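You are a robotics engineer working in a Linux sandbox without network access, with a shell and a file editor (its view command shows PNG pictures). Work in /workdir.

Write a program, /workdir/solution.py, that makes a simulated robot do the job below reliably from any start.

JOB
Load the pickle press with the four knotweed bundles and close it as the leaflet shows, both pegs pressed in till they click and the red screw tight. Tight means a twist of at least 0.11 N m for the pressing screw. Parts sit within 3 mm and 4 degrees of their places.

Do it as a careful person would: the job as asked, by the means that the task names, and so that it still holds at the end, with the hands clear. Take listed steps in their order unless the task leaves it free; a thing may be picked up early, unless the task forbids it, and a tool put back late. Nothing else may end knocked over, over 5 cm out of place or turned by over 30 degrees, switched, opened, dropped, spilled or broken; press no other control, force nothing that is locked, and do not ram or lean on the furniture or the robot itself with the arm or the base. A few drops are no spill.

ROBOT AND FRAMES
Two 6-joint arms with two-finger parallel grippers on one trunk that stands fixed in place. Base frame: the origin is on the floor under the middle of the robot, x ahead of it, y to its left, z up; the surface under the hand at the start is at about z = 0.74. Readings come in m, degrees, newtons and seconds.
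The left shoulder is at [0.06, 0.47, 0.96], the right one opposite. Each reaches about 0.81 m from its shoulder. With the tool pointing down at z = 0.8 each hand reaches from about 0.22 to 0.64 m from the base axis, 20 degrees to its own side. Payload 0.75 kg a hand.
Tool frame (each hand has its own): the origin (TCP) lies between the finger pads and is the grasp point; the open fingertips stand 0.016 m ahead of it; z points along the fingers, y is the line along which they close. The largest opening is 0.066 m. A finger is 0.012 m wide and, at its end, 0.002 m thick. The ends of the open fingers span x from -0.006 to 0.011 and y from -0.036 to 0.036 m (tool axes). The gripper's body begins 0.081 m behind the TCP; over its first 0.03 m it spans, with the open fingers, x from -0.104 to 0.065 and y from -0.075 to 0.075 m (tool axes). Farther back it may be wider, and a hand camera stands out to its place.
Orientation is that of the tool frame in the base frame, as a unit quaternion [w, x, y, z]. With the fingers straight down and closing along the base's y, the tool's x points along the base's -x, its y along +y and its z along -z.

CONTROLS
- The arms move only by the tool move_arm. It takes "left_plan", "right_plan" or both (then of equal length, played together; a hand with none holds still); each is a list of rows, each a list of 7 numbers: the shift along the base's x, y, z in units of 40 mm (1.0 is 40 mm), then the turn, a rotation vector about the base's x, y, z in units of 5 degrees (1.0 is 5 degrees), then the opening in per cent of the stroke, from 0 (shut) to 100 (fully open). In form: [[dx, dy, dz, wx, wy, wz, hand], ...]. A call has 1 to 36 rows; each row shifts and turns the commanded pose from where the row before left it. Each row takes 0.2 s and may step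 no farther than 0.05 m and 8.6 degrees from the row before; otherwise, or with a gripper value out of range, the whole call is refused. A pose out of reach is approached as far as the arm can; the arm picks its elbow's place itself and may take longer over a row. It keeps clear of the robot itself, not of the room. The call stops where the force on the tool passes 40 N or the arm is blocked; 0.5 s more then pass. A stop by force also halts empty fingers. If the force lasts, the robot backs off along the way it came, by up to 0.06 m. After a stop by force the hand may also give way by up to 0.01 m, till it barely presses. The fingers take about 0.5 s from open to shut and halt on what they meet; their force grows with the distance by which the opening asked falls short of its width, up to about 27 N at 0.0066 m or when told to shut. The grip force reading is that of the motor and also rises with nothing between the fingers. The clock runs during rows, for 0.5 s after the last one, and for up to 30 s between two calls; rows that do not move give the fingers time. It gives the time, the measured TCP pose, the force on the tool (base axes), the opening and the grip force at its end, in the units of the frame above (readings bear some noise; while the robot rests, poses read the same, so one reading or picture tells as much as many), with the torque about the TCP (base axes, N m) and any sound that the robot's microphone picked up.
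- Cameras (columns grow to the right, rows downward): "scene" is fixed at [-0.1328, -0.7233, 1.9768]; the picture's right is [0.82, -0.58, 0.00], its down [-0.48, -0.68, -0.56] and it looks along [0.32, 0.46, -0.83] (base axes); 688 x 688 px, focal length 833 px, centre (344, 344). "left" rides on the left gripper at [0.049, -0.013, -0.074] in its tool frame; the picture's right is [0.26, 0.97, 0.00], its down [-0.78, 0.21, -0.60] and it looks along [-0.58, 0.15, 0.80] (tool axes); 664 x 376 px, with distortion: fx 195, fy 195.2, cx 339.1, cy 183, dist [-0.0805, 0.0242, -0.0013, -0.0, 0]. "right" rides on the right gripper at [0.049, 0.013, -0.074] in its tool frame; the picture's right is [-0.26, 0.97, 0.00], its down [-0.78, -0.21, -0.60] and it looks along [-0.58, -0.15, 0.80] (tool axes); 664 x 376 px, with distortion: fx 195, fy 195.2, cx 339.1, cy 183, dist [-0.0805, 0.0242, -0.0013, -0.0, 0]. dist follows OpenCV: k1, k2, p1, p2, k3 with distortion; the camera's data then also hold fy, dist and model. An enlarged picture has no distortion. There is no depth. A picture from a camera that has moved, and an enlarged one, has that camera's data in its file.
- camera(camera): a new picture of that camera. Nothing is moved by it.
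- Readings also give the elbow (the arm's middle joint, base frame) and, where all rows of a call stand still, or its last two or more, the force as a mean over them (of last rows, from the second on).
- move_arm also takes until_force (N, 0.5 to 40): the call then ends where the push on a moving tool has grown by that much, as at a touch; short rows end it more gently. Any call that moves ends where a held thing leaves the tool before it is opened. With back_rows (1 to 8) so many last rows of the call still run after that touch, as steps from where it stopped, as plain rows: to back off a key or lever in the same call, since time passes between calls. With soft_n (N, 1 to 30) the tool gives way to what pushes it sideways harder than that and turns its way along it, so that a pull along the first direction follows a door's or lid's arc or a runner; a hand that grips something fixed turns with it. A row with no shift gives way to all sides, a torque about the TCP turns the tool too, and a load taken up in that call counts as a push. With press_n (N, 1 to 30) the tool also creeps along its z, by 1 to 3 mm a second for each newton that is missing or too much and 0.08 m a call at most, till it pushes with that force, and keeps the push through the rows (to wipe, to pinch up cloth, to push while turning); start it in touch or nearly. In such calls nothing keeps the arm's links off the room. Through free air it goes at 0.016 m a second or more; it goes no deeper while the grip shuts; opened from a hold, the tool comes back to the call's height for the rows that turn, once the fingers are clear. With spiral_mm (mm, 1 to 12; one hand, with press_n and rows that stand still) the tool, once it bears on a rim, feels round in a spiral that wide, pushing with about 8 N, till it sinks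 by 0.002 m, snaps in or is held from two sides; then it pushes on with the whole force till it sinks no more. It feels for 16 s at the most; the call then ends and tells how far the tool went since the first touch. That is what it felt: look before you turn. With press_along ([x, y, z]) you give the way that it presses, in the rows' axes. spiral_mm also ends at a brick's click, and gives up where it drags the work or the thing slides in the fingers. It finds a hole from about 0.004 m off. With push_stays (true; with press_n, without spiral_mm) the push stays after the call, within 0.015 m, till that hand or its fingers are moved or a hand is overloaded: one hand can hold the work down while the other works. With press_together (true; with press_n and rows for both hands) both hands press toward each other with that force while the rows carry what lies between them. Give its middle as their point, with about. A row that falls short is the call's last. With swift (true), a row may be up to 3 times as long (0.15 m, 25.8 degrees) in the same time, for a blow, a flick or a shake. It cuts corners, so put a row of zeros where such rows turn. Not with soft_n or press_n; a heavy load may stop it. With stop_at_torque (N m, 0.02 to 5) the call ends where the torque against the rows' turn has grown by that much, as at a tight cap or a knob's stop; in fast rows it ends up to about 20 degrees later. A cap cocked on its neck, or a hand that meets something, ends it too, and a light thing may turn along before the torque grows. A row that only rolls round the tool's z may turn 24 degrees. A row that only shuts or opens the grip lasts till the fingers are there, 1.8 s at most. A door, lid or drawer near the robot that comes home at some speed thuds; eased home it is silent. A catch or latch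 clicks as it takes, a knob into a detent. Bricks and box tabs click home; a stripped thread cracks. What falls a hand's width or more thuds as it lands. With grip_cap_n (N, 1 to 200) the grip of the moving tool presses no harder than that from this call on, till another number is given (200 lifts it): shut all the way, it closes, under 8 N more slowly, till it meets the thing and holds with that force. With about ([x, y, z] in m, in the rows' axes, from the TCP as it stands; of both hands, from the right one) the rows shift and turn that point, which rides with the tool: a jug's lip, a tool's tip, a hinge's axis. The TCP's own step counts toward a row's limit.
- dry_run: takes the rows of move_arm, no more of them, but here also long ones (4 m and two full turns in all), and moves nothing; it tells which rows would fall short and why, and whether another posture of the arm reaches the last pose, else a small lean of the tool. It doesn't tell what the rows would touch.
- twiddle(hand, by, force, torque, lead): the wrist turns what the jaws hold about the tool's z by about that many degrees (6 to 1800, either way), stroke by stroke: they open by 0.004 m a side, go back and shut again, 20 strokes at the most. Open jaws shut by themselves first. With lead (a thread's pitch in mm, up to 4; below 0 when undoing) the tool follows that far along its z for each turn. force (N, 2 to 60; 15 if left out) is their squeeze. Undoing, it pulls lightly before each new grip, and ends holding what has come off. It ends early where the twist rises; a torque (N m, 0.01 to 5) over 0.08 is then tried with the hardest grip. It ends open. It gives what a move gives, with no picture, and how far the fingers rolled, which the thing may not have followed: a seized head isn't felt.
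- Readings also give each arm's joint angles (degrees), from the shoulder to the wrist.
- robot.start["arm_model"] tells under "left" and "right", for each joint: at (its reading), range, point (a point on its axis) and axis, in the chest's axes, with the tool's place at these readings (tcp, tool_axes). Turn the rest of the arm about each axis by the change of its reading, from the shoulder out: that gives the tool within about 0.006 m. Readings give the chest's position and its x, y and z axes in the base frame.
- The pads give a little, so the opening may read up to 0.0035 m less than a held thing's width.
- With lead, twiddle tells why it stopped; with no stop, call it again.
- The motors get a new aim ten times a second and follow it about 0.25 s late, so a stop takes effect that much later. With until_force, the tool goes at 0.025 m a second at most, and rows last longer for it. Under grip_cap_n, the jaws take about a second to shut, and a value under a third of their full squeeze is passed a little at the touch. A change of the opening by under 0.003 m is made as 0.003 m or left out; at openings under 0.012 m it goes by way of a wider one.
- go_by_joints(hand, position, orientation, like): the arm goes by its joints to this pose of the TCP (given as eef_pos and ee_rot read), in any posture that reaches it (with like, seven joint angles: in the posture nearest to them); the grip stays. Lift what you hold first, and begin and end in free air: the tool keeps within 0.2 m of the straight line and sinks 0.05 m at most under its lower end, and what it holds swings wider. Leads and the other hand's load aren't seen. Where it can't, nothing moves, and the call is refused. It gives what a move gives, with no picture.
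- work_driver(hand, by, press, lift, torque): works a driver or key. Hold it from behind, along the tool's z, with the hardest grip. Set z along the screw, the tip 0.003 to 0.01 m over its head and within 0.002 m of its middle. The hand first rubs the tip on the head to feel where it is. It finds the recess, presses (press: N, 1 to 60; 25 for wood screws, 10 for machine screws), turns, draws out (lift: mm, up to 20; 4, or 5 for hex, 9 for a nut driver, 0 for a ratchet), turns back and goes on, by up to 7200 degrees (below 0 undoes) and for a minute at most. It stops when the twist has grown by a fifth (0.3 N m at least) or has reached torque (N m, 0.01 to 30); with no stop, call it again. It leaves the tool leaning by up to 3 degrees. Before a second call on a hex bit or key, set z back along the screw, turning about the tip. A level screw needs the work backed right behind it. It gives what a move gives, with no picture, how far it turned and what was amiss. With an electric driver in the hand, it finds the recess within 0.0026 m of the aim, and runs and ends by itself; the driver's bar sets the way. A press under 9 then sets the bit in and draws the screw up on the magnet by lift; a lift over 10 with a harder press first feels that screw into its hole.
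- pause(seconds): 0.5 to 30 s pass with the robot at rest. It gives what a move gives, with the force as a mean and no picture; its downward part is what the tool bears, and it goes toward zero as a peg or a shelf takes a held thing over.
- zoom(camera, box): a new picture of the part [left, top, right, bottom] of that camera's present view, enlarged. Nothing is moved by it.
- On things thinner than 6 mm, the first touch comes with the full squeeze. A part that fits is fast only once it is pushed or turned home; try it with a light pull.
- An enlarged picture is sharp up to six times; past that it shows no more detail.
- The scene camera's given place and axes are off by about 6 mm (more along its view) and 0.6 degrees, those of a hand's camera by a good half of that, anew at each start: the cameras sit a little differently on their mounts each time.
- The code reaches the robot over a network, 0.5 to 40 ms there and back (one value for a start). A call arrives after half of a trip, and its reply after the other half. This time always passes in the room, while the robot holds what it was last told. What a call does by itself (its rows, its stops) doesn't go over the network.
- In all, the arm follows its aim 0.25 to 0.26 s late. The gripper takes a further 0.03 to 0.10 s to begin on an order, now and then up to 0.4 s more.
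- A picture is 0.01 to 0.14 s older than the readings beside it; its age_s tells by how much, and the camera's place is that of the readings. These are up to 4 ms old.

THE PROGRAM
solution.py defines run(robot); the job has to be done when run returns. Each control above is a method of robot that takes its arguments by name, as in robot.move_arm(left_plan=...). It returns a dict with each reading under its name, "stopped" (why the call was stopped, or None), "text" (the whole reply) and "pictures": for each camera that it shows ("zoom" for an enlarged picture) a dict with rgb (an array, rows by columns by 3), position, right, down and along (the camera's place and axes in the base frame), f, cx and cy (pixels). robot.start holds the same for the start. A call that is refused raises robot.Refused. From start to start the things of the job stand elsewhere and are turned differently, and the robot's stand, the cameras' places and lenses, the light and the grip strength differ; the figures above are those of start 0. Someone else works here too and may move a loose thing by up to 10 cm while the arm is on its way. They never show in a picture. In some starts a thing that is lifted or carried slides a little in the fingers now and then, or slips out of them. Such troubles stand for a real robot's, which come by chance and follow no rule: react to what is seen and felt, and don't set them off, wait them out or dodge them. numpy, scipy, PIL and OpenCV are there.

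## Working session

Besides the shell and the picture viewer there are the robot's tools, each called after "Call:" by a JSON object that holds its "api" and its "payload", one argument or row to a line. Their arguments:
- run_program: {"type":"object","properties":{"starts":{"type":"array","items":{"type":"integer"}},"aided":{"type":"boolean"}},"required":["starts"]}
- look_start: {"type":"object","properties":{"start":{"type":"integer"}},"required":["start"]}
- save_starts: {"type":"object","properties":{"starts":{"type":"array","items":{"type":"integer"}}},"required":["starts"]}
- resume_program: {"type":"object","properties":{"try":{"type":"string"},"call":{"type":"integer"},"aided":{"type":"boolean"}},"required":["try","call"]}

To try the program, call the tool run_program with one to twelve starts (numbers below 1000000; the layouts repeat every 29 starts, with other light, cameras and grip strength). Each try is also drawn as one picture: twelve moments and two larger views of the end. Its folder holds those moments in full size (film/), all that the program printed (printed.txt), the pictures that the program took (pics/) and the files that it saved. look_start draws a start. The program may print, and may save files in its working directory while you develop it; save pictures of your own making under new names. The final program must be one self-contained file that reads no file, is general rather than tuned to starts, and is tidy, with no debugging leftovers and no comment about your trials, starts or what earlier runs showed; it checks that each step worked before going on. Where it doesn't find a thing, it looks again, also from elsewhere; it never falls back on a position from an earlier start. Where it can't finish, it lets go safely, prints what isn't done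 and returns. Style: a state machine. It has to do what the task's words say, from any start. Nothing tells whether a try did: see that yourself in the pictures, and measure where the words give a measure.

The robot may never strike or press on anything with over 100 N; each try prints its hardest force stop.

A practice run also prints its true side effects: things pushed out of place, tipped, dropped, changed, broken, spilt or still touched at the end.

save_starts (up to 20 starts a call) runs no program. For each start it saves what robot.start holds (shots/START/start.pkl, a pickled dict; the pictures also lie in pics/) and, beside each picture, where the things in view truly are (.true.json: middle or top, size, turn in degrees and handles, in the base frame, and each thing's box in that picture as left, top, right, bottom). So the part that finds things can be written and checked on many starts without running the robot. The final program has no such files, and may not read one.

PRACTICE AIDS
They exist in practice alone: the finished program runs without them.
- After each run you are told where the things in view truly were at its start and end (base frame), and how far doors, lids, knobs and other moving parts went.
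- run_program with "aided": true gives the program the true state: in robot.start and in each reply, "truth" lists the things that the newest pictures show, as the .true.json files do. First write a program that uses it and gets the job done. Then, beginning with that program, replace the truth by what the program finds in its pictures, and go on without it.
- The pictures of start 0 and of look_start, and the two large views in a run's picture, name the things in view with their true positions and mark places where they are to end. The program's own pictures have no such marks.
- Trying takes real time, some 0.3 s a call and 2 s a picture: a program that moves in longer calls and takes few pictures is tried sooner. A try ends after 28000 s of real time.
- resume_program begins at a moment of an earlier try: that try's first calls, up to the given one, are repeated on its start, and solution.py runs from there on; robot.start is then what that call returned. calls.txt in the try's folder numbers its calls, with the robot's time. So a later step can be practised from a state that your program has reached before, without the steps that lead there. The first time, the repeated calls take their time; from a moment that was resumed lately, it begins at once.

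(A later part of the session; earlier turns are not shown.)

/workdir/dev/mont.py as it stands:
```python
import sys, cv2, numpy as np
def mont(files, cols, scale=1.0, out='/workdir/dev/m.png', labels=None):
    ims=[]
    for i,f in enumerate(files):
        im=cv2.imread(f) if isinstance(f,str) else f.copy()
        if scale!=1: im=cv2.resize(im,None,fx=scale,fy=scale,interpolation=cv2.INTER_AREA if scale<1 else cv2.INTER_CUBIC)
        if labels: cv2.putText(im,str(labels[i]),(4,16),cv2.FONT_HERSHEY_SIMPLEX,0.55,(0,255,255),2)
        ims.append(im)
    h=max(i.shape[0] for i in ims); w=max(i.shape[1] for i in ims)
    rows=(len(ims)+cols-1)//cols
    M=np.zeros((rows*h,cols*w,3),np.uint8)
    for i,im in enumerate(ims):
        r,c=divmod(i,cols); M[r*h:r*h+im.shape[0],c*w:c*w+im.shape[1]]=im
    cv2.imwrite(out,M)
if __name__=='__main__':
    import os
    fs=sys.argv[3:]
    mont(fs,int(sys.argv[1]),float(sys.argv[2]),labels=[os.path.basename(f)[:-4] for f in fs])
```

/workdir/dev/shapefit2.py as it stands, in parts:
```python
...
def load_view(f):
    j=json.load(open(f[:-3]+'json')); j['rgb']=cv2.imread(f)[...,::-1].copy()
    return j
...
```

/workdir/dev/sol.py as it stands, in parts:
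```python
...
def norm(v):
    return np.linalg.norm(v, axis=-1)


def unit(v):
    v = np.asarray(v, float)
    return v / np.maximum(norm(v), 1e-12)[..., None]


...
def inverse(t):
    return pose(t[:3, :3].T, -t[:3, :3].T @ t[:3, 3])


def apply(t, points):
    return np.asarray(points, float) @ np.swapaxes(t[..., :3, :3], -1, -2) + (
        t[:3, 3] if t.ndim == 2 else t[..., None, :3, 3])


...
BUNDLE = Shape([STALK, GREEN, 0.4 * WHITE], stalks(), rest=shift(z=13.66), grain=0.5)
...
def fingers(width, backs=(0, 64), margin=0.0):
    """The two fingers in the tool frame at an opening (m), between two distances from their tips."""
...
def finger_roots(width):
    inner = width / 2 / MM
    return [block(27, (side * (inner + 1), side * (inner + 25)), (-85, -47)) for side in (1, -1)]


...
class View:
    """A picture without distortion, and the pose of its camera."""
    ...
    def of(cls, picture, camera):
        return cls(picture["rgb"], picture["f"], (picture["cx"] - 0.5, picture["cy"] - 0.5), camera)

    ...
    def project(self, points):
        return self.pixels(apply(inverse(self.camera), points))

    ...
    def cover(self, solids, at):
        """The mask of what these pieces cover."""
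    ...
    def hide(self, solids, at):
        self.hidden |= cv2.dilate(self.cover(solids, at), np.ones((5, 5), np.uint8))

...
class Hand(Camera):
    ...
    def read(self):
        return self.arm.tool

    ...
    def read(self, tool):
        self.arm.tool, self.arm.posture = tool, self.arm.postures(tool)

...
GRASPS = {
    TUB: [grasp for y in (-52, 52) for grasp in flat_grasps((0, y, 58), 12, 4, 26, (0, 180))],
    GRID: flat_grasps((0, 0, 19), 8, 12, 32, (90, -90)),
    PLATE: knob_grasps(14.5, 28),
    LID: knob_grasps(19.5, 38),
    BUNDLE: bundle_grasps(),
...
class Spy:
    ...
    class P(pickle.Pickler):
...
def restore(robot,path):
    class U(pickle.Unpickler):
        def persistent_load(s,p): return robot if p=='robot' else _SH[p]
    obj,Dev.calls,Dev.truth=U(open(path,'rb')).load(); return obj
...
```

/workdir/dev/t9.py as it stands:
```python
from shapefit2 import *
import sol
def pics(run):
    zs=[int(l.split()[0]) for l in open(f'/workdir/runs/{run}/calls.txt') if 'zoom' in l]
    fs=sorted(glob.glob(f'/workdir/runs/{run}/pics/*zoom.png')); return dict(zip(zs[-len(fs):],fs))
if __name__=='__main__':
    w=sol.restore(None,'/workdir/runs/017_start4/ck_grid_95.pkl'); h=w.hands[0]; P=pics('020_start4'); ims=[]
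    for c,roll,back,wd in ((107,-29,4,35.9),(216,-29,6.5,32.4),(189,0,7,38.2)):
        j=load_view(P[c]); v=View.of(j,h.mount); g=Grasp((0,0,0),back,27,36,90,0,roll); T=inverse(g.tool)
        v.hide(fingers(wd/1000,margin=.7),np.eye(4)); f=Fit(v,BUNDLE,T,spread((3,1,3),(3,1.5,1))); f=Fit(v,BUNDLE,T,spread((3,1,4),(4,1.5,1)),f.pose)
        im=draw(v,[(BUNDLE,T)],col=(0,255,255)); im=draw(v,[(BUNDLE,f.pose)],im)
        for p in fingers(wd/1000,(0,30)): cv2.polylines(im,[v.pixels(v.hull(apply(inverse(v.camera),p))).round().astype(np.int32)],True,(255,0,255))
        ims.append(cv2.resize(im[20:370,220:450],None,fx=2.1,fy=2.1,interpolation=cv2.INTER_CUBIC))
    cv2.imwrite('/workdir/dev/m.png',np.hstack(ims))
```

```bash
cd /workdir; sed -n '22,200p' runs/031_start4/dev.txt | sed 's/line right.*lag/lag/' | cut -c1-200;  python3 dev/mont.py 4 0.55 $(ls runs/031_start4/v/*.jpg | tail -12)
```

```text
[293 425]  measure left lid span 16/4 match 0.87 shown 0.91 surp 1.8 [ 2.8 -1.9  0.6  1.   1.7  0.8] err [-0.7 -1.1 -1.8] yaw -0.0
[295 429] settle right lag [-0.2  0.7 -1.8] trim [-0.4  1.2  1.3  1.6 -2.3 -1.2]
[296 429] inhand True [-0.1 -0.   1.5 -0.  -0.  -0.3]
[297 429]  measure left lid span 6/2 match 0.93 shown 0.92 surp 0.7 [ 0.6 -0.1 -0.4 -0.1  0.  -0.1] err [-1.2  0.3 -1.1] yaw 0.0
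[300 436] settle right lag [-0.7 -0.  -1.8] trim [-0.3  1.2  1.4  1.6 -2.2 -1.3]
[301 438] lag [-1.5 -0.6 -4.4] F [1.  0.6 7.3] w 37.1
[301 438] held [ 1.8  0.3 70. ] yaw -0.4 tilt 0.6
[302 454] KEY the right tool went since the first touch [0.0052, -0.0006, -0.0029]
[302 454] FEEL ['the right tool went since the first touch: [0.0052, -0.0006, -0.0029]'] F [ 4.2  4.3 10.6]
[303 454] inhand True [ 1.7 -0.1  7.4  4.4 -2.9 -9.3]
[303 454] held [10.1  2.2 62.5] yaw 5.3 tilt 1.7
[303 454] TRUE [([0.369, 0.055, 0.819], -157.0, 3), ([0.361, 0.049, 0.773], -159.0, 0)]
[303 454] top 4.4
[304 471] FEEL ['the right tool went since the first touch: [-0.0006, -0.0017, -0.0021]'] F [ 4.5 14.1  7.8]
[305 471] inhand True [ -0.7  -0.3   1.3   5.8   1.4 -13.5]
[305 471] held [ 6.3 -2.  65.7] yaw 6.2 tilt 3.8
[305 471] TRUE [([0.369, 0.053, 0.818], -155.0, 3), ([0.36, 0.047, 0.773], -158.0, 0)]
[305 471] top 10.9
[306 488] FEEL ['the right tool went since the first touch: [-0.0023, -0.0033, -0.0009]'] F [-7.  -7.2 10.9]
[307 488] inhand True [ -0.5  -0.2   0.    5.4   2.2 -13.8]
[307 488] held [ 2.6 -4.8 65.6] yaw 9.2 tilt 3.9
[307 488] TRUE [([0.366, 0.049, 0.819], -152.0, 3), ([0.36, 0.043, 0.773], -155.0, 0)]
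[307 488] top 10.8
[308 490] lag [-6.1 10.  21.3] F [ 1.4  2.4 -4.2] w 36.3
[309 493] travel right [ 0.3  -0.08  0.85] q [ 56.  57.  97.   5.  32. 154.] bias [ 1.1 -5.3  1.1  1.9  3.5 -3. ]
[310 493]  measure left tub span 8/3 match 0.80 shown 1.00 surp 7.2 [-2.6 -9.9  1.2  0.   0.5  5.4] err [-2.8  2.9  0.2] yaw -0.6
[315 493] cands [0.31 0.3 ] t 70
[316 493]  measure left tub span 18/4 match 0.87 shown 1.00 surp 0.4 [ 2.1  0.  -0.7 -0.1 -0.2 -0.4] err [-2.2  1.6 -0.7] yaw 0.1
[316 493] confirm tub True [0.36 0.04 0.74]
```

View /workdir/dev/m.png

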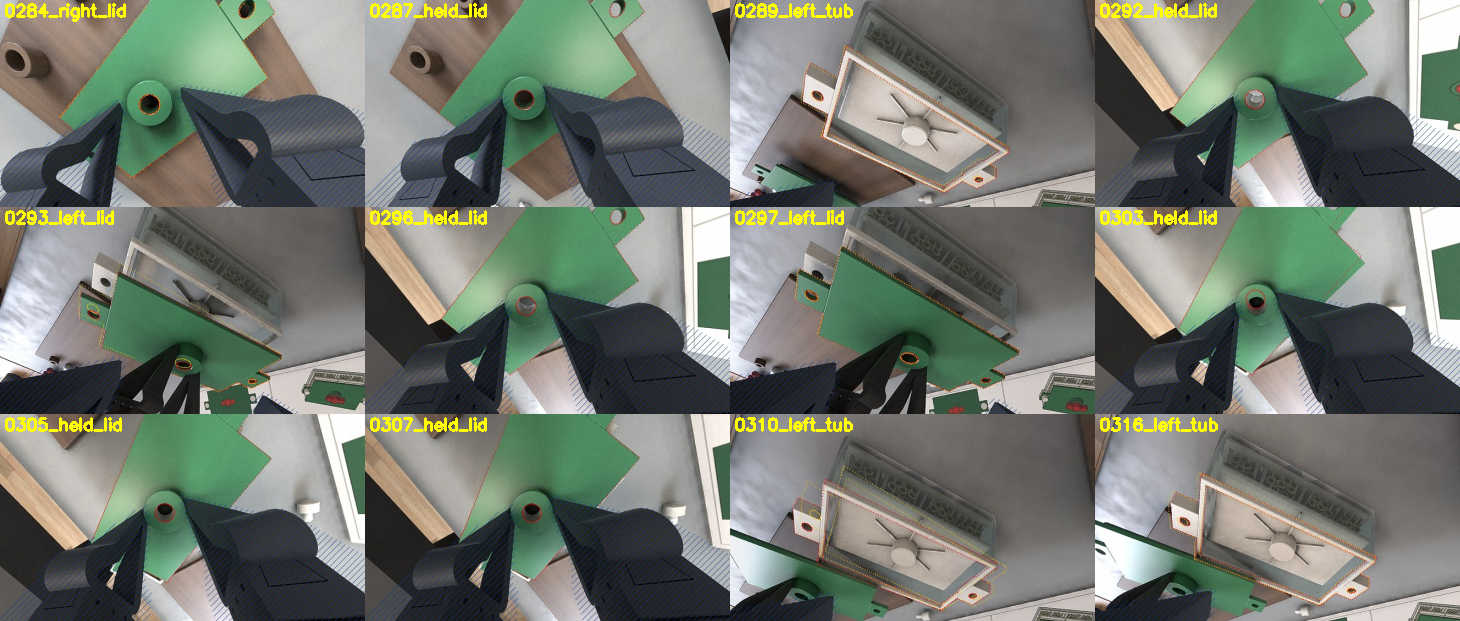

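```bash
cd /workdir
cd dev; cat > t14.py <<'EOF'
from t9 import *
w=sol.restore(None,'/workdir/runs/021_start4/ck_plate_274.pkl'); h=w.hands[0]; P=pics('021_start4'); ims=[]
print([l for l in open('/workdir/runs/021_start4/dev.txt') if 'TOOK' in l or 'drop' in l])
def view(c): j=load_view(P[c]); return View.of(j,h.mount)
def same(a,b):
    s=a.focal/b.focal; M=np.column_stack([s*np.eye(2),a.centre-s*b.centre]); return cv2.warpAffine(b.rgb,M,tuple(a.size),flags=cv2.INTER_AREA)
def detail(rgb):
    l=np.log(rgb.astype(np.float32)+12); return cv2.GaussianBlur(l,(0,0),1.2)-cv2.GaussianBlur(l,(0,0),5)
import re
gs=[tuple(map(int,re.findall(r'roll (-?\d+) (-?\d+) (-?\d+)',l)[0])) for l in open('/workdir/runs/021_start4/dev.txt') if 'TOOK b' in l]
offs=[np.array(re.findall(r'-?\d\.\d*',l.split('[')[2]),float) for l in open('/workdir/runs/021_start4/dev.txt') if 'drop' in l]
for cs,g,o in zip(((109,111,122),(141,143,154),(176,178,193),(213,215,228)),gs,offs):
    G=min([x for x in GRASPS[BUNDLE] if (x.yaw,x.lean,x.roll)==g],key=lambda x:norm(inverse(x.tool)[:3,3]-o)); T=inverse(G.tool)
    a=view(cs[0]); a.hide(fingers(.027,margin=1.5)+finger_roots(.027),np.eye(4))
    m=(cv2.erode(a.cover(BUNDLE.solids,T),np.ones((9,9),np.uint8))>0)&(a.hidden==0)
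    out=[]; row=[a.rgb]
    for c in cs[1:]:
        b=same(a,view(c)); row.append(b); mm=m&(b.sum(2)>0)
        for dx in (0,2,4,8):
            x,y=detail(a.rgb)[mm].ravel(),np.roll(detail(b),dx,0)[mm].ravel(); out.append(np.corrcoef(x,y)[0,1])
    print(cs,g,m.sum(),np.round(out,2),a.focal)
    for r in row:
        r=r[...,::-1].copy(); cv2.drawContours(r,cv2.findContours(m.astype(np.uint8),1,1)[0],-1,(0,0,255)); ims.append(r[:,130:530])
mont(ims,6,.62)
EOF
python3 t14.py
```

```text
['[95 128] drop 3 [0.   0.   0.01]\n', '[108 153] TOOK bundle3 left yaw lean roll 90 0 -23 cost 3.4\n', '[128 179] drop 6 [0.   0.   0.01]\n', '[140 203] TOOK bundle1 left yaw lean roll -90 0 -23 cost 3.8\n', '[160 229] drop 6 [0.03 0.   0.  ]\n', '[175 257] TOOK bundle0 left yaw lean roll -90 -16 0 cost 3.1\n', '[199 288] drop 3 [-0.03  0.    0.01]\n', '[212 310] TOOK bundle2 left yaw lean roll 90 0 0 cost 1.5\n', '[241 340] drop 0 [-0.    0.    0.02]\n', '[254 367] TOOK plate right yaw lean roll 270 18 0 cost 1.6\n']
(109, 111, 122) (90, 0, -23) 14428 [0.49 0.44 0.38 0.23 0.42 0.38 0.32 0.23] 250.8
(141, 143, 154) (-90, 0, -23) 14616 [ 0.82  0.62  0.41  0.23 -0.01  0.   -0.01 -0.05] 251.8
(176, 178, 193) (-90, -16, 0) 38680 [0.87 0.79 0.56 0.12 0.78 0.73 0.53 0.13] 283.1
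(213, 215, 228) (90, 0, 0) 15852 [0.54 0.39 0.19 0.09 0.38 0.28 0.16 0.1 ] 336.0
```

View /workdir/dev/m.png

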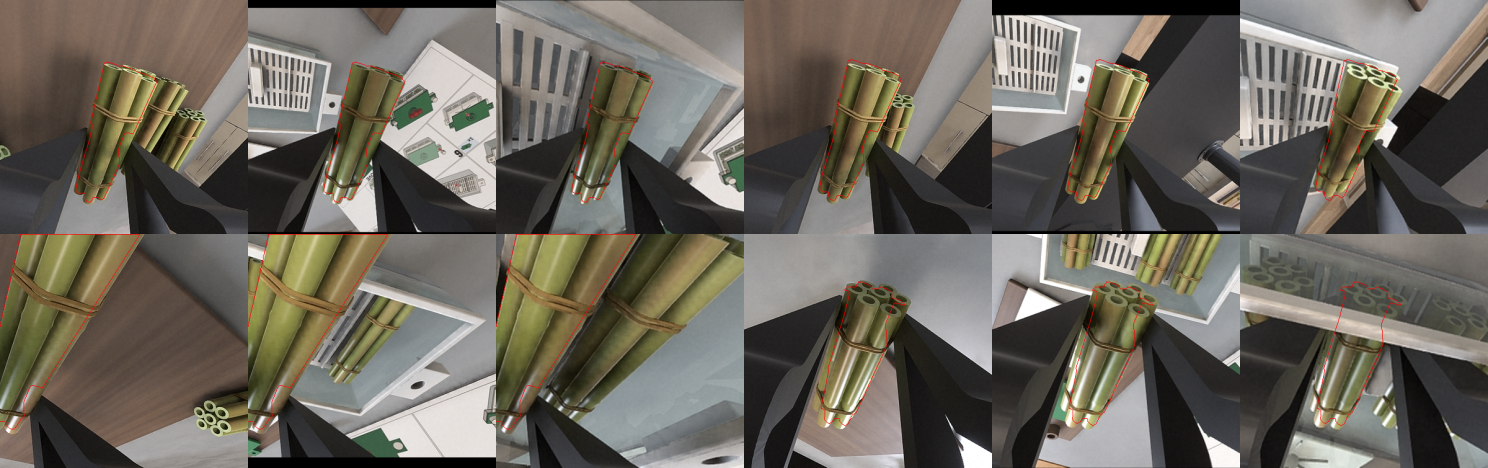

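```bash
cd /workdir/dev; python3 - <<'EOF'
s=open('t14.py').read()
s=s.replace("return cv2.GaussianBlur(l,(0,0),1.2)-cv2.GaussianBlur(l,(0,0),5)","l=cv2.GaussianBlur(l,(0,0),1.5); d=cv2.Sobel(l,-1,1,0)*AX[0]+cv2.Sobel(l,-1,0,1)*AX[1]; return np.tanh(np.dstack([d@GREEN*4,d@WHITE]))")
s=s.replace("    out=[]; row","    AX=unit(np.diff(a.project(apply(T,[-.02*Y,.02*Y])),axis=0)[0]); out=[]; row")
s=s.replace("(0,2,4,8)","(0,2,4,8,12)")
open('t14.py','w').write(s)
EOF
python3 t14.py | tail -4
```

```text
(109, 111, 122) (90, 0, -23) 14428 [ 0.56  0.36  0.15 -0.11 -0.1   0.57  0.37  0.13 -0.12 -0.12] 250.8
(141, 143, 154) (-90, 0, -23) 14616 [ 0.78  0.36 -0.   -0.07 -0.07  0.    0.05  0.04  0.03  0.02] 251.8
(176, 178, 193) (-90, -16, 0) 38680 [ 0.85  0.71  0.32 -0.16 -0.04  0.78  0.7   0.34 -0.1  -0.02] 283.1
(213, 215, 228) (90, 0, 0) 15852 [ 0.88  0.51  0.01 -0.19 -0.03  0.67  0.37  0.03 -0.16 -0.06] 336.0
```

```bash
cd /workdir; ls; wc -l src/*.py dev/*.py; cat src/a_geometry.py src/b_shapes.py
```

```text
dev
pics
runs
shots
solution.py
src
start0
   114 src/a_geometry.py
   130 src/b_shapes.py
   250 src/c_vision.py
   158 src/d_arm.py
   193 src/e_map.py
   211 src/f_eyes.py
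   214 src/g_planner.py
   180 src/h_skills.py
    25 dev/base.py
     7 dev/build.py
    36 dev/edata.py
    37 dev/emodel.py
   153 dev/eng0.py
    59 dev/fingerfit.py
    94 dev/hook.py
    22 dev/lag.py
    55 dev/lib0.py
    18 dev/mont.py
    11 dev/plot.py
    30 dev/rect.py
    38 dev/shapefit.py
    54 dev/shapefit2.py
  1546 dev/sol.py
    13 dev/t1.py
    15 dev/t10.py
    17 dev/t11.py
    16 dev/t12.py
    28 dev/t13.py
    24 dev/t14.py
    26 dev/t2.py
     6 dev/t3.py
    13 dev/t4.py
    26 dev/t5.py
    18 dev/t6.py
    11 dev/t7.py
    11 dev/t8.py
    14 dev/t9.py
     8 dev/truths.py
    21 dev/x1.py
    28 dev/x2.py
    15 dev/x3.py
    29 dev/x4.py
    52 dev/x5.py
  4026 total
import cv2
import numpy as np
from scipy.spatial.transform import Rotation

MM = 0.001
X, Y, UP = np.eye(3)


# ---------------------------------------------------------------- poses

def norm(v):
    return np.linalg.norm(v, axis=-1)


def unit(v):
    v = np.asarray(v, float)
    return v / np.maximum(norm(v), 1e-12)[..., None]


def turn(vector):
    """Rotation matrix of a rotation vector in radians."""
    return cv2.Rodrigues(np.asarray(vector, float).reshape(3, 1))[0]


def turn_vector(rot):
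    return Rotation.from_matrix(rot).as_rotvec()


def pose(rot=None, at=(0.0, 0.0, 0.0)):
    out = np.eye(4)
    if rot is not None:
        out[:3, :3] = rot
    out[:3, 3] = at
    return out


def shift(x=0.0, y=0.0, z=0.0):
    """The pose that only shifts, by so many millimetres."""
    return pose(at=np.array([x, y, z]) * MM)


def spin(axis, degrees):
    """The pose that only turns."""
    return pose(turn(unit(axis) * np.radians(degrees)))


def moved(t, by):
    out = np.array(t)
    out[..., :3, 3] += by
    return out


def turned(t, axis, degrees):
    """A pose turned about its own origin, round an axis of the outer frame."""
    return pose(spin(axis, degrees)[:3, :3] @ t[:3, :3], t[:3, 3])


def nudged(t, twist):
    """A pose shifted by twist[:3] and turned about its own origin by twist[3:]."""
    return pose(turn(twist[3:]) @ t[:3, :3], t[:3, 3] + twist[:3])


def twist_to(a, b):
    """The twist that nudges pose a to pose b."""
    return np.r_[b[:3, 3] - a[:3, 3], turn_vector(b[:3, :3] @ a[:3, :3].T)]


def inverse(t):
    return pose(t[:3, :3].T, -t[:3, :3].T @ t[:3, 3])


def apply(t, points):
    return np.asarray(points, float) @ np.swapaxes(t[..., :3, :3], -1, -2) + (
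        t[:3, 3] if t.ndim == 2 else t[..., None, :3, 3])


def yaw_of(t):
    return np.degrees(np.arctan2(t[1, 0], t[0, 0]))


def angle_between(a, b):
    return np.degrees(np.arccos(np.clip((unit(a) * unit(b)).sum(-1), -1.0, 1.0)))


def align(a, b):
    """The smallest rotation that takes direction a to direction b."""
    return spin(np.cross(a, b) + 1e-12, angle_between(a, b))[:3, :3]


def gap(a, b):
    """Distance (m) and angle (degrees) between two poses."""
    twist = twist_to(a, b)
    return norm(twist[:3]), np.degrees(norm(twist[3:]))


def blend(a, b, share):
    return nudged(a, share * twist_to(a, b))


def spread(along, about, axes=None):
    """Covariance of a twist, from deviations in mm along and in degrees about three axes."""
    sigma = np.r_[np.broadcast_to(along, 3) * MM, np.radians(np.broadcast_to(about, 3))]
    frame = np.kron(np.eye(2), np.eye(3) if axes is None else axes[:3, :3])
    return frame @ np.diag(sigma ** 2) @ frame.T


def box_distance(at, boxes, points):
    """Distance from each point to the nearest of some boxes (low and high corners in the frame at)."""
    local = (np.asarray(points, np.float32) - np.float32(at[:3, 3])) @ np.float32(at[:3, :3])
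    nearest = np.inf
    for low, high in np.float32(boxes):
        beyond = np.maximum(low - local, local - high)
        nearest = np.minimum(nearest, norm(np.maximum(beyond, 0)) + np.minimum(beyond.max(-1), 0))
    return nearest


# ---------------------------------------------------------------- shapes (sizes in mm)

TABLE = 0.74
BOARD_TOP = TABLE + 8 * MM


def block(x, y, z):
    """Corners of a box. A single number stands for the range from minus to plus that."""
    x, y, z = [(-side, side) if np.isscalar(side) else side for side in (x, y, z)]
    return np.array([[a, b, c] for a in x for b in y for c in z]) * MM


def ring(radius, z, x=0.0, y=0.0, corners=36):
    angle = np.arange(corners) * 2 * np.pi / corners
    return np.column_stack([x + radius * np.cos(angle), y + radius * np.sin(angle),
                            np.full(corners, z)]) * MM


def rod(radius, z, x=0.0, y=0.0, corners=36):
    return np.vstack([ring(radius, end, x, y, corners) for end in z])


def bevelled_rod(radius, z, bevel):
    return np.vstack([rod(radius - bevel, z), rod(radius, (z[0] + bevel, z[1] - bevel))])


def rounded(halves, radius):
    """A box with rounded edges."""
    ways = unit([way for way in np.ndindex(3, 3, 3) if any(way)])
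    octant = np.subtract(halves, radius) + radius * ways
    return np.vstack([octant * signs for signs in block(1, 1, 1)])


class Shape:
    """What a kind of thing looks like and what room it takes.

    tones: weights of the log colours in which it stands out from its surroundings, the surest first
    solids: convex pieces whose union gives its outline; holes: dark rings on its upper faces
    rest: its pose when it lies on a surface at height 0; period: yaw after which it looks the same
    unseen: pieces that take room but show no outline; grain: the finest detail worth a pixel
    lit: the pieces that show instead where only the upper faces catch the light
    """

    def __init__(self, tones, solids, holes=(), rest=np.eye(4), period=180, unseen=(), grain=0.2, lit=None):
        self.tones, self.solids, self.holes = np.atleast_2d(tones), solids, holes
        self.guises = [self] if lit is None else [Shape(tones, lit, holes), self]
        self.rest, self.period, self.grain = rest, period, grain * MM
        self.boxes = np.array([[piece.min(0), piece.max(0)] for piece in [*solids, *unseen]])
        self.opaque = self.boxes[:len(solids)]
        self.points = np.vstack(solids)
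        self.radius = norm(self.points).max()


WHITE, GREEN, RED, STALK, WOOD = np.array(
    [(1 / 3, 1 / 3, 1 / 3), (-1, 1, 0), (0.5, -0.5, 0), (0.1, 0.7, -0.8), (0.7, -0.5, -0.7)])

LUG = 96


def tub_walls(z):
    return [block(84, (50, 54), z), block(84, (-54, -50), z),
            block((80, 84), 54, z), block((-84, -80), 54, z)]


def lugs(z):
    return [block((84, 108), 16, z), block((-108, -84), 16, z)]


def stalks():
    """Six stalks in a hexagon round a core, lying along y."""
    outer = [rod(4.93, (-43, 43), 10 * np.cos(a), 10 * np.sin(a), 12) for a in np.radians(range(0, 360, 60))]
    return [apply(spin(X, 90), piece) for piece in outer + [rod(9, (-41, 41), corners=6)]]


TUB = Shape(WHITE, tub_walls((61, 66)) + lugs((52.5, 66)), [ring(4.75, 66, x) for x in (-LUG, LUG)],
            unseen=tub_walls((0, 61)) + [block(84, 54, (0, 4))], lit=tub_walls((65.9, 66)) + lugs((65.9, 66)))
GRID = Shape(WHITE, [block(78, 48, (0, 4)), block(6, 20, (4, 26))],
             unseen=[block((40, 43), 45, (4, 12)), block((-43, -40), 45, (4, 12))],
             lit=[block(78, 48, (3.9, 4)), block(6, 20, (4, 26))])
PLATE = Shape(WHITE, [block(78, 48, (0, 4.5)), rod(14, (4.5, 21))],
              lit=[block(78, 48, (4.4, 4.5)), rod(14, (4.5, 21))])
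LID = Shape(GREEN, [block(84, 54, (5.4, 11)), block(108, 16, (5.4, 11)), rod(19, (11, 27))],
            [ring(5.1, 11, x) for x in (-LUG, LUG)] + [ring(8.3, 27)])
BUNDLE = Shape([STALK, GREEN, 0.4 * WHITE], stalks(), rest=shift(z=13.66), grain=0.5)
PEG = Shape([WHITE, GREEN, -0.4 * WHITE],
            [bevelled_rod(10.05, (-7.5, 7.5), 0.6), bevelled_rod(4.45, (-23.3, -6), 1.1)],
            rest=shift(z=10) @ spin(X, 90), period=360, grain=0.25)
SCREW = Shape(RED, [bevelled_rod(12.8, (-9, 9), 0.6), rounded((28, 7, 7.9), 3.8) + 0.6 * MM * UP,
                    bevelled_rod(7.2, (-39.6, -7), 1.3)],
              rest=shift(z=13) @ spin(X, 90), period=360, grain=0.4)
BUNDLE_BOARD = Shape(WOOD, [block(125, 110, (0, 8))], grain=0.8)
SOCKETS = ((-82, 9.5, 4.8, 23), (-26, 9.5, 4.8, 23), (57, 14, 8.3, 28))
PRESS_BOARD = Shape(WOOD, [block(160, 115, (0, 8))], [ring(bore, top, 123, y) for y, _, bore, top in SOCKETS],
                    period=360, unseen=[rod(radius, (8, top), 123, y) for y, radius, _, top in SOCKETS], grain=0.8)
LEAFLET = Shape(WHITE, [block(210, (0, 303), (-2, 0))], rest=spin(X, 61), period=360,
                unseen=[block(200, (0, 290), (-170, 0))], grain=1.5)


def fingers(width, backs=(0, 64), margin=0.0):
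    """The two fingers in the tool frame at an opening (m), between two distances from their tips."""
    pieces = []
    for side in (1, -1):
        corners = []
        for back in (backs[0] - margin, backs[1]):
            inner = width / 2 / MM
            for x in (-2.1 - 0.32 * back - margin, 7.7 + 0.218 * back + margin):
                for y in (inner + 0.083 * back - margin, inner + 1.64 + 0.4 * back + margin):
                    corners.append([x, side * y, 16 - back])
        pieces.append(np.array(corners) * MM)
    return pieces


def finger_roots(width):
    inner = width / 2 / MM
    return [block(27, (side * (inner + 1), side * (inner + 25)), (-85, -47)) for side in (1, -1)]


HAND_BODY = [block(24, 75, (-125, -81)), block((-104, 65), 30, (-111, -81)),
             block((-135, 65), 36, (-160, -111)), block(45, 45, (-230, -160))]


def hand_shape(width):
    stretches = [fingers(width, backs) for backs in ((0, 12), (12, 28), (28, 46), (46, 64))]
    return Shape(-WHITE, HAND_BODY + finger_roots(width) + sum(stretches, []))


def grown(piece, margin):
    return piece + margin * np.sign(np.round(piece - piece.mean(0), 6))
```

```bash
cd /workdir; cat src/c_vision.py
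```

```text
# ---------------------------------------------------------------- pictures

def camera_pose(picture):
    axes = np.column_stack([picture["right"], picture["down"], picture["along"]])
    left, _, right = np.linalg.svd(axes)
    return pose(left @ right, picture["position"])


def cross2(a, b):
    return a[..., 0] * b[..., 1] - a[..., 1] * b[..., 0]


class View:
    """A picture without distortion, and the pose of its camera."""

    NEAR = 0.008

    def __init__(self, rgb, focal, centre, camera):
        self.rgb, self.focal, self.centre, self.camera = rgb, focal, np.asarray(centre, float), camera
        self.size = np.array(rgb.shape[1::-1])
        self.log = np.log(cv2.GaussianBlur(rgb.astype(np.float32), (0, 0), 0.8) + 12)
        self.hidden = np.zeros(rgb.shape[:2], np.uint8)
        self.blockers = []

    @classmethod
    def of(cls, picture, camera):
        return cls(picture["rgb"], picture["f"], (picture["cx"] - 0.5, picture["cy"] - 0.5), camera)

    def coarser(self, focal):
        """This view scaled down so that its focal length is at most the given one."""
        if focal >= self.focal:
            return self
        scale = focal / self.focal
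        rgb = cv2.resize(self.rgb, None, fx=scale, fy=scale, interpolation=cv2.INTER_AREA)
        return View(rgb, focal, (self.centre + 0.5) * scale - 0.5, self.camera)

    def pixels(self, seen):
        """Pixels of points given in the camera's frame."""
        return seen[..., :2] / np.maximum(seen[..., 2:], 1e-4) * self.focal + self.centre

    def project(self, points):
        return self.pixels(apply(inverse(self.camera), points))

    def inside(self, pixels, border=0):
        return ((pixels >= border) & (pixels <= self.size - 1 - border)).all(-1)

    def hull(self, seen):
        """Corners of the outline of a convex piece, in the camera's frame."""
        front, behind = seen[seen[:, 2] >= self.NEAR], seen[seen[:, 2] < self.NEAR]
        if len(front) == 0:
            return None
        if len(behind):
            share = (front[:, None, 2:] - self.NEAR) / (front[:, None, 2:] - behind[None, :, 2:])
            seen = np.vstack([front, (front[:, None] + share * (behind[None] - front[:, None])).reshape(-1, 3)])
        return seen[cv2.convexHull(self.pixels(seen).astype(np.float32), returnPoints=False)[:, 0]]

    def cover(self, solids, at):
        """The mask of what these pieces cover."""
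        mask = np.zeros_like(self.hidden)
        for piece in solids:
            corners = self.hull(apply(inverse(self.camera) @ at, piece))
            if corners is not None:
                fixed = np.round(np.clip(self.pixels(corners), -1e5, 1e5) * 8).astype(np.int32)
                cv2.fillConvexPoly(mask, fixed, 1, shift=3)
        return mask

    def hide(self, solids, at):
        self.hidden |= cv2.dilate(self.cover(solids, at), np.ones((5, 5), np.uint8))

    def blocked(self, points):
        """Which points lie behind one of the blockers, given as (pose, boxes)."""
        hit = np.zeros(len(points), bool)
        for at, boxes in self.blockers:
            eye = apply(inverse(at), self.camera[:3, 3])
            rays = (apply(inverse(at), points) - eye)[:, None, None] + 1e-9
            shares = (boxes - eye) / rays
            enter, leave = shares.min(2).max(2), shares.max(2).min(2)
            hit |= ((enter < leave) & (leave > 0) & (enter < 1 - 2 * MM / norm(rays[:, 0]))).any(1)
        return hit

    def _walk(self, corners, spacing, stride):
        """Points along a hull, no closer than spacing (pixels) and stride (m), with their outward normals."""
        ends = np.roll(corners, -1, 0)
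        steps = self.pixels(ends) - self.pixels(corners)
        counts = np.minimum(norm(steps) / spacing, norm(ends - corners) / stride) + 1e-9
        starts = np.r_[0, np.cumsum(counts)]
        at = np.arange(0.5, starts[-1])
        i = np.searchsorted(starts, at, "right") - 1
        share = (at - starts[i]) / counts[i]
        return corners[i] + share[:, None] * (ends[i] - corners[i]), unit(steps[i, ::-1] * [1, -1])

    def outline(self, shape, at, spacing=4.0, whole=False):
        """Visible points of a thing's outline (camera frame), their normals, and which are on holes."""
        relative = inverse(self.camera) @ at
        hulls = [h for h in (self.hull(apply(relative, piece)) for piece in shape.solids) if h is not None]
        stride = 0.7 * spacing * norm(relative[:3, 3]) / self.focal
        parts = [np.zeros((0, 6))]
        for corners in hulls:
            seen, normals = self._walk(corners, spacing, stride)
            outside = self.pixels(seen) + 1.5 * normals
            keep = np.ones(len(seen), bool)
            for other in hulls:
                if other is not corners:
                    polygon = self.pixels(other)
                    keep &= (cross2(np.roll(polygon, -1, 0) - polygon, outside[:, None] - polygon) < 0).any(1)
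            parts.append(np.column_stack([seen, normals, np.zeros(len(seen))])[keep])
        for hole in shape.holes:
            seen = apply(relative, hole)
            if relative[:3, 2] @ unit(seen.mean(0)) < -0.3 and seen[:, 2].min() > self.NEAR:
                seen, normals = self._walk(self.hull(seen), spacing / 2, stride / 2)
                parts.append(np.column_stack([seen, -normals, np.ones(len(seen))]))
        rows = np.vstack(parts)
        if not whole and len(rows):
            rows = rows[self.inside(self.pixels(rows[:, :3]), 4)]
            x, y = np.round(self.pixels(rows[:, :3])).astype(int).T
            rows = rows[self.hidden[y, x] == 0]
            rows = rows[~self.blocked(apply(self.camera, rows[:, :3]))]
        return rows[:, :3], rows[:, 3:5], rows[:, 5] > 0

    def edges(self, tones, seen, normals, on_hole, reach):
        """Offset along each normal of the likeliest step down in one of the tones, and that step's strength."""
        steps = np.arange(-int(reach) - 3, int(reach) + 4, dtype=np.float32)
        line = self.pixels(seen)[:, None] + steps[None, :, None] * normals[:, None]
        sideways = np.column_stack([-normals[:, 1], normals[:, 0]])[:, None]
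        profile = 0
        for side in (-1, 1, 0):
            grid = (line + side * sideways).astype(np.float32)
            profile = profile + cv2.remap(self.log, grid, None, cv2.INTER_LINEAR, borderMode=cv2.BORDER_REPLICATE) / 3
        change = profile[:, :-2] - profile[:, 2:]
        fall = np.where(on_hole[:, None], change @ WHITE, (change @ np.transpose(tones)).max(-1))
        before, here, after, steps = fall[:, :-2], fall[:, 1:-1], fall[:, 2:], steps[2:-2]
        peak = (here >= before) & (here > after)
        peak &= cv2.remap(self.hidden, grid, None, cv2.INTER_NEAREST)[:, 2:-2] == 0
        merit = peak * np.sqrt(np.clip(here, 0, 0.3)) * np.exp(-0.5 * (steps / (0.8 * reach + 1)) ** 2)
        best = (np.arange(len(seen)), merit.argmax(1))
        bend = np.minimum(before - 2 * here + after, -1e-9)[best]
        offsets = steps[best[1]] + np.clip(0.5 * (before - after)[best] / bend, -0.5, 0.5)
        return offsets, np.where(merit[best] > 0, here[best], 0)

    def gradients(self, seen, normals, pivot):
        """How far each outline point moves along its normal for a twist of the thing about pivot."""
        depth = seen[:, 2:]
        push = self.focal / depth * np.column_stack([normals, -(normals * seen[:, :2]).sum(1) / depth[:, 0]])
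        push = push @ self.camera[:3, :3].T
        return np.column_stack([push, np.cross(apply(self.camera, seen) - pivot, push)])

    def colour(self, shape, at):
        """Log colours of the pixels that a thing covers."""
        mask = cv2.erode(self.cover(shape.solids, at), np.ones((3, 3), np.uint8))
        return self.log[(mask > 0) & (self.hidden == 0)]


class Fit:
    """A thing's outline laid on the edges in a view, starting from a guess near its expected pose.

    twist: from the expected pose to the one found; covariance: of that twist
    match: share of the visible outline that lies on edges; shown: share of the outline that is visible
    """

    REACHES = (12, 8, 5, 3, 2, 2)
    FAINT = 0.03
    INDEPENDENT_POINTS = 40

    def __init__(self, view, shape, expected, prior, guess=None):
        self.view, self.twist = view, np.zeros(6) if guess is None else twist_to(expected, guess)
        self.covariance, self.match, self.shown, self.surprise = prior, 0.0, 0.0, 0.0
        self.pose = nudged(expected, self.twist)
        stiffness = np.linalg.inv(prior)
        for reach in self.REACHES:
            seen, normals, on_hole = view.outline(shape, self.pose)
            if len(seen) < 8:
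                return
            slopes = view.gradients(seen, normals, self.pose[:3, 3])
            offsets, strengths = view.edges(shape.tones, seen, normals, on_hole, reach)
            trust = np.clip(strengths / 0.12, 0, 1) * (strengths > self.FAINT)
            trust *= min(0.5, self.INDEPENDENT_POINTS / len(offsets))
            step = np.zeros(6)
            for scale in reach / np.array([1, 2, 3, 4, 4]):
                weights = trust / (1 + ((offsets - slopes @ step) / max(scale, 1.0)) ** 2) ** 2
                information = slopes.T @ (slopes * weights[:, None]) + stiffness
                step = np.linalg.solve(information, slopes.T @ (weights * offsets) - stiffness @ self.twist)
            self.pose = nudged(self.pose, step)
            self.twist = twist_to(expected, self.pose)
        self.covariance = np.linalg.inv(information)
        self.match = np.mean((strengths > self.FAINT) & (abs(offsets - slopes @ step) < 1.5))
        self.shown = len(offsets) / max(len(view.outline(shape, self.pose, whole=True)[0]), 1)
        self.surprise = np.sqrt(self.twist @ stiffness @ self.twist)

    @classmethod
    def best(cls, view, shape, expected, prior, guesses=(None,)):
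        fits = [cls(view, guise, expected, prior, guess) for guise in shape.guises for guess in guesses]
        return max(fits, key=lambda fit: fit.match - 0.01 * fit.surprise)


class Sweep:
    """Scores a shape's outline against a view's edges at every place of a lattice on a plane."""

    DIRECTIONS = 24
    UNSEEN = 0.2

    def __init__(self, view, shape, step, distance):
        self.view, self.shape, self.step = view, shape, step
        self.scale = min(1.0, 1.5 * distance / (step * view.focal))
        size = np.maximum(np.round(view.size * self.scale).astype(int), 8)
        self.scale = size / view.size
        tone = cv2.resize(view.log, size, interpolation=cv2.INTER_AREA) @ np.float32(shape.tones[0])
        tone = cv2.GaussianBlur(tone, (0, 0), 0.8)
        dx, dy = cv2.Sobel(tone, -1, 1, 0) / 4, cv2.Sobel(tone, -1, 0, 1) / 4
        strength = np.hypot(dx, dy) + 0.04
        hidden = cv2.resize(view.hidden * 255, size, interpolation=cv2.INTER_AREA) > 0
        self.answers = []
        for angle in np.arange(self.DIRECTIONS) * 2 * np.pi / self.DIRECTIONS:
            answer = (np.maximum(-(dx * np.cos(angle) + dy * np.sin(angle)) / strength, 0) ** 3).astype(np.float32)
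            answer[hidden] = self.UNSEEN
            self.answers.append(answer)

    def scores(self, at, axes, cells, points):
        """Mean answer for the pose shifted by -cells..cells steps along each of two axes."""
        view, size = self.view, 2 * cells + 1
        extent = np.ptp(view.project(apply(at, self.shape.points)), axis=0).sum()
        seen, normals, on_hole = view.outline(self.shape, at, np.clip(extent / points, 1, 50), whole=True)
        seen, normals = seen[~on_hole], normals[~on_hole]
        total = np.zeros((size, size), np.float32)
        if len(seen) == 0:
            return total
        pick = np.linspace(0, len(seen) - 1, min(points, len(seen))).astype(int)
        centre = (view.centre + 0.5) * self.scale - 0.5
        lens = np.array([[view.focal * self.scale[0], 0, centre[0]],
                         [0, view.focal * self.scale[1], centre[1]], [0, 0, 1]])
        strides = lens @ view.camera[:3, :3].T @ np.transpose(axes) * self.step
        corners = seen[pick] @ lens.T - cells * strides.sum(1)
        kinds = np.round(np.arctan2(normals[pick, 1], normals[pick, 0]) / (2 * np.pi) * self.DIRECTIONS).astype(int)
        for corner, kind in zip(corners, kinds % self.DIRECTIONS):
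            total += cv2.warpPerspective(self.answers[kind], np.column_stack([strides, corner]), (size, size),
                                         flags=cv2.INTER_LINEAR | cv2.WARP_INVERSE_MAP, borderValue=self.UNSEEN)
        return total / len(pick)

    def peaks(self, poses, axes, span, count=1, points=48):
        """The best (score, pose) at separate places within span of any of the poses."""
        cells = int(np.ceil(span / self.step))
        scores = np.array([self.scores(at, axes, cells, points) for at in poses])
        best, found = scores.max(0), []
        for _ in range(count):
            row, column = np.unravel_index(best.argmax(), best.shape)
            offset = (np.array([column, row]) - cells) * self.step @ np.array(axes)
            found.append((best[row, column], moved(poses[scores[:, row, column].argmax()], offset)))
            cv2.circle(best, (int(column), int(row)), int(np.ceil(0.015 / self.step)), 0, -1)
        return found
```

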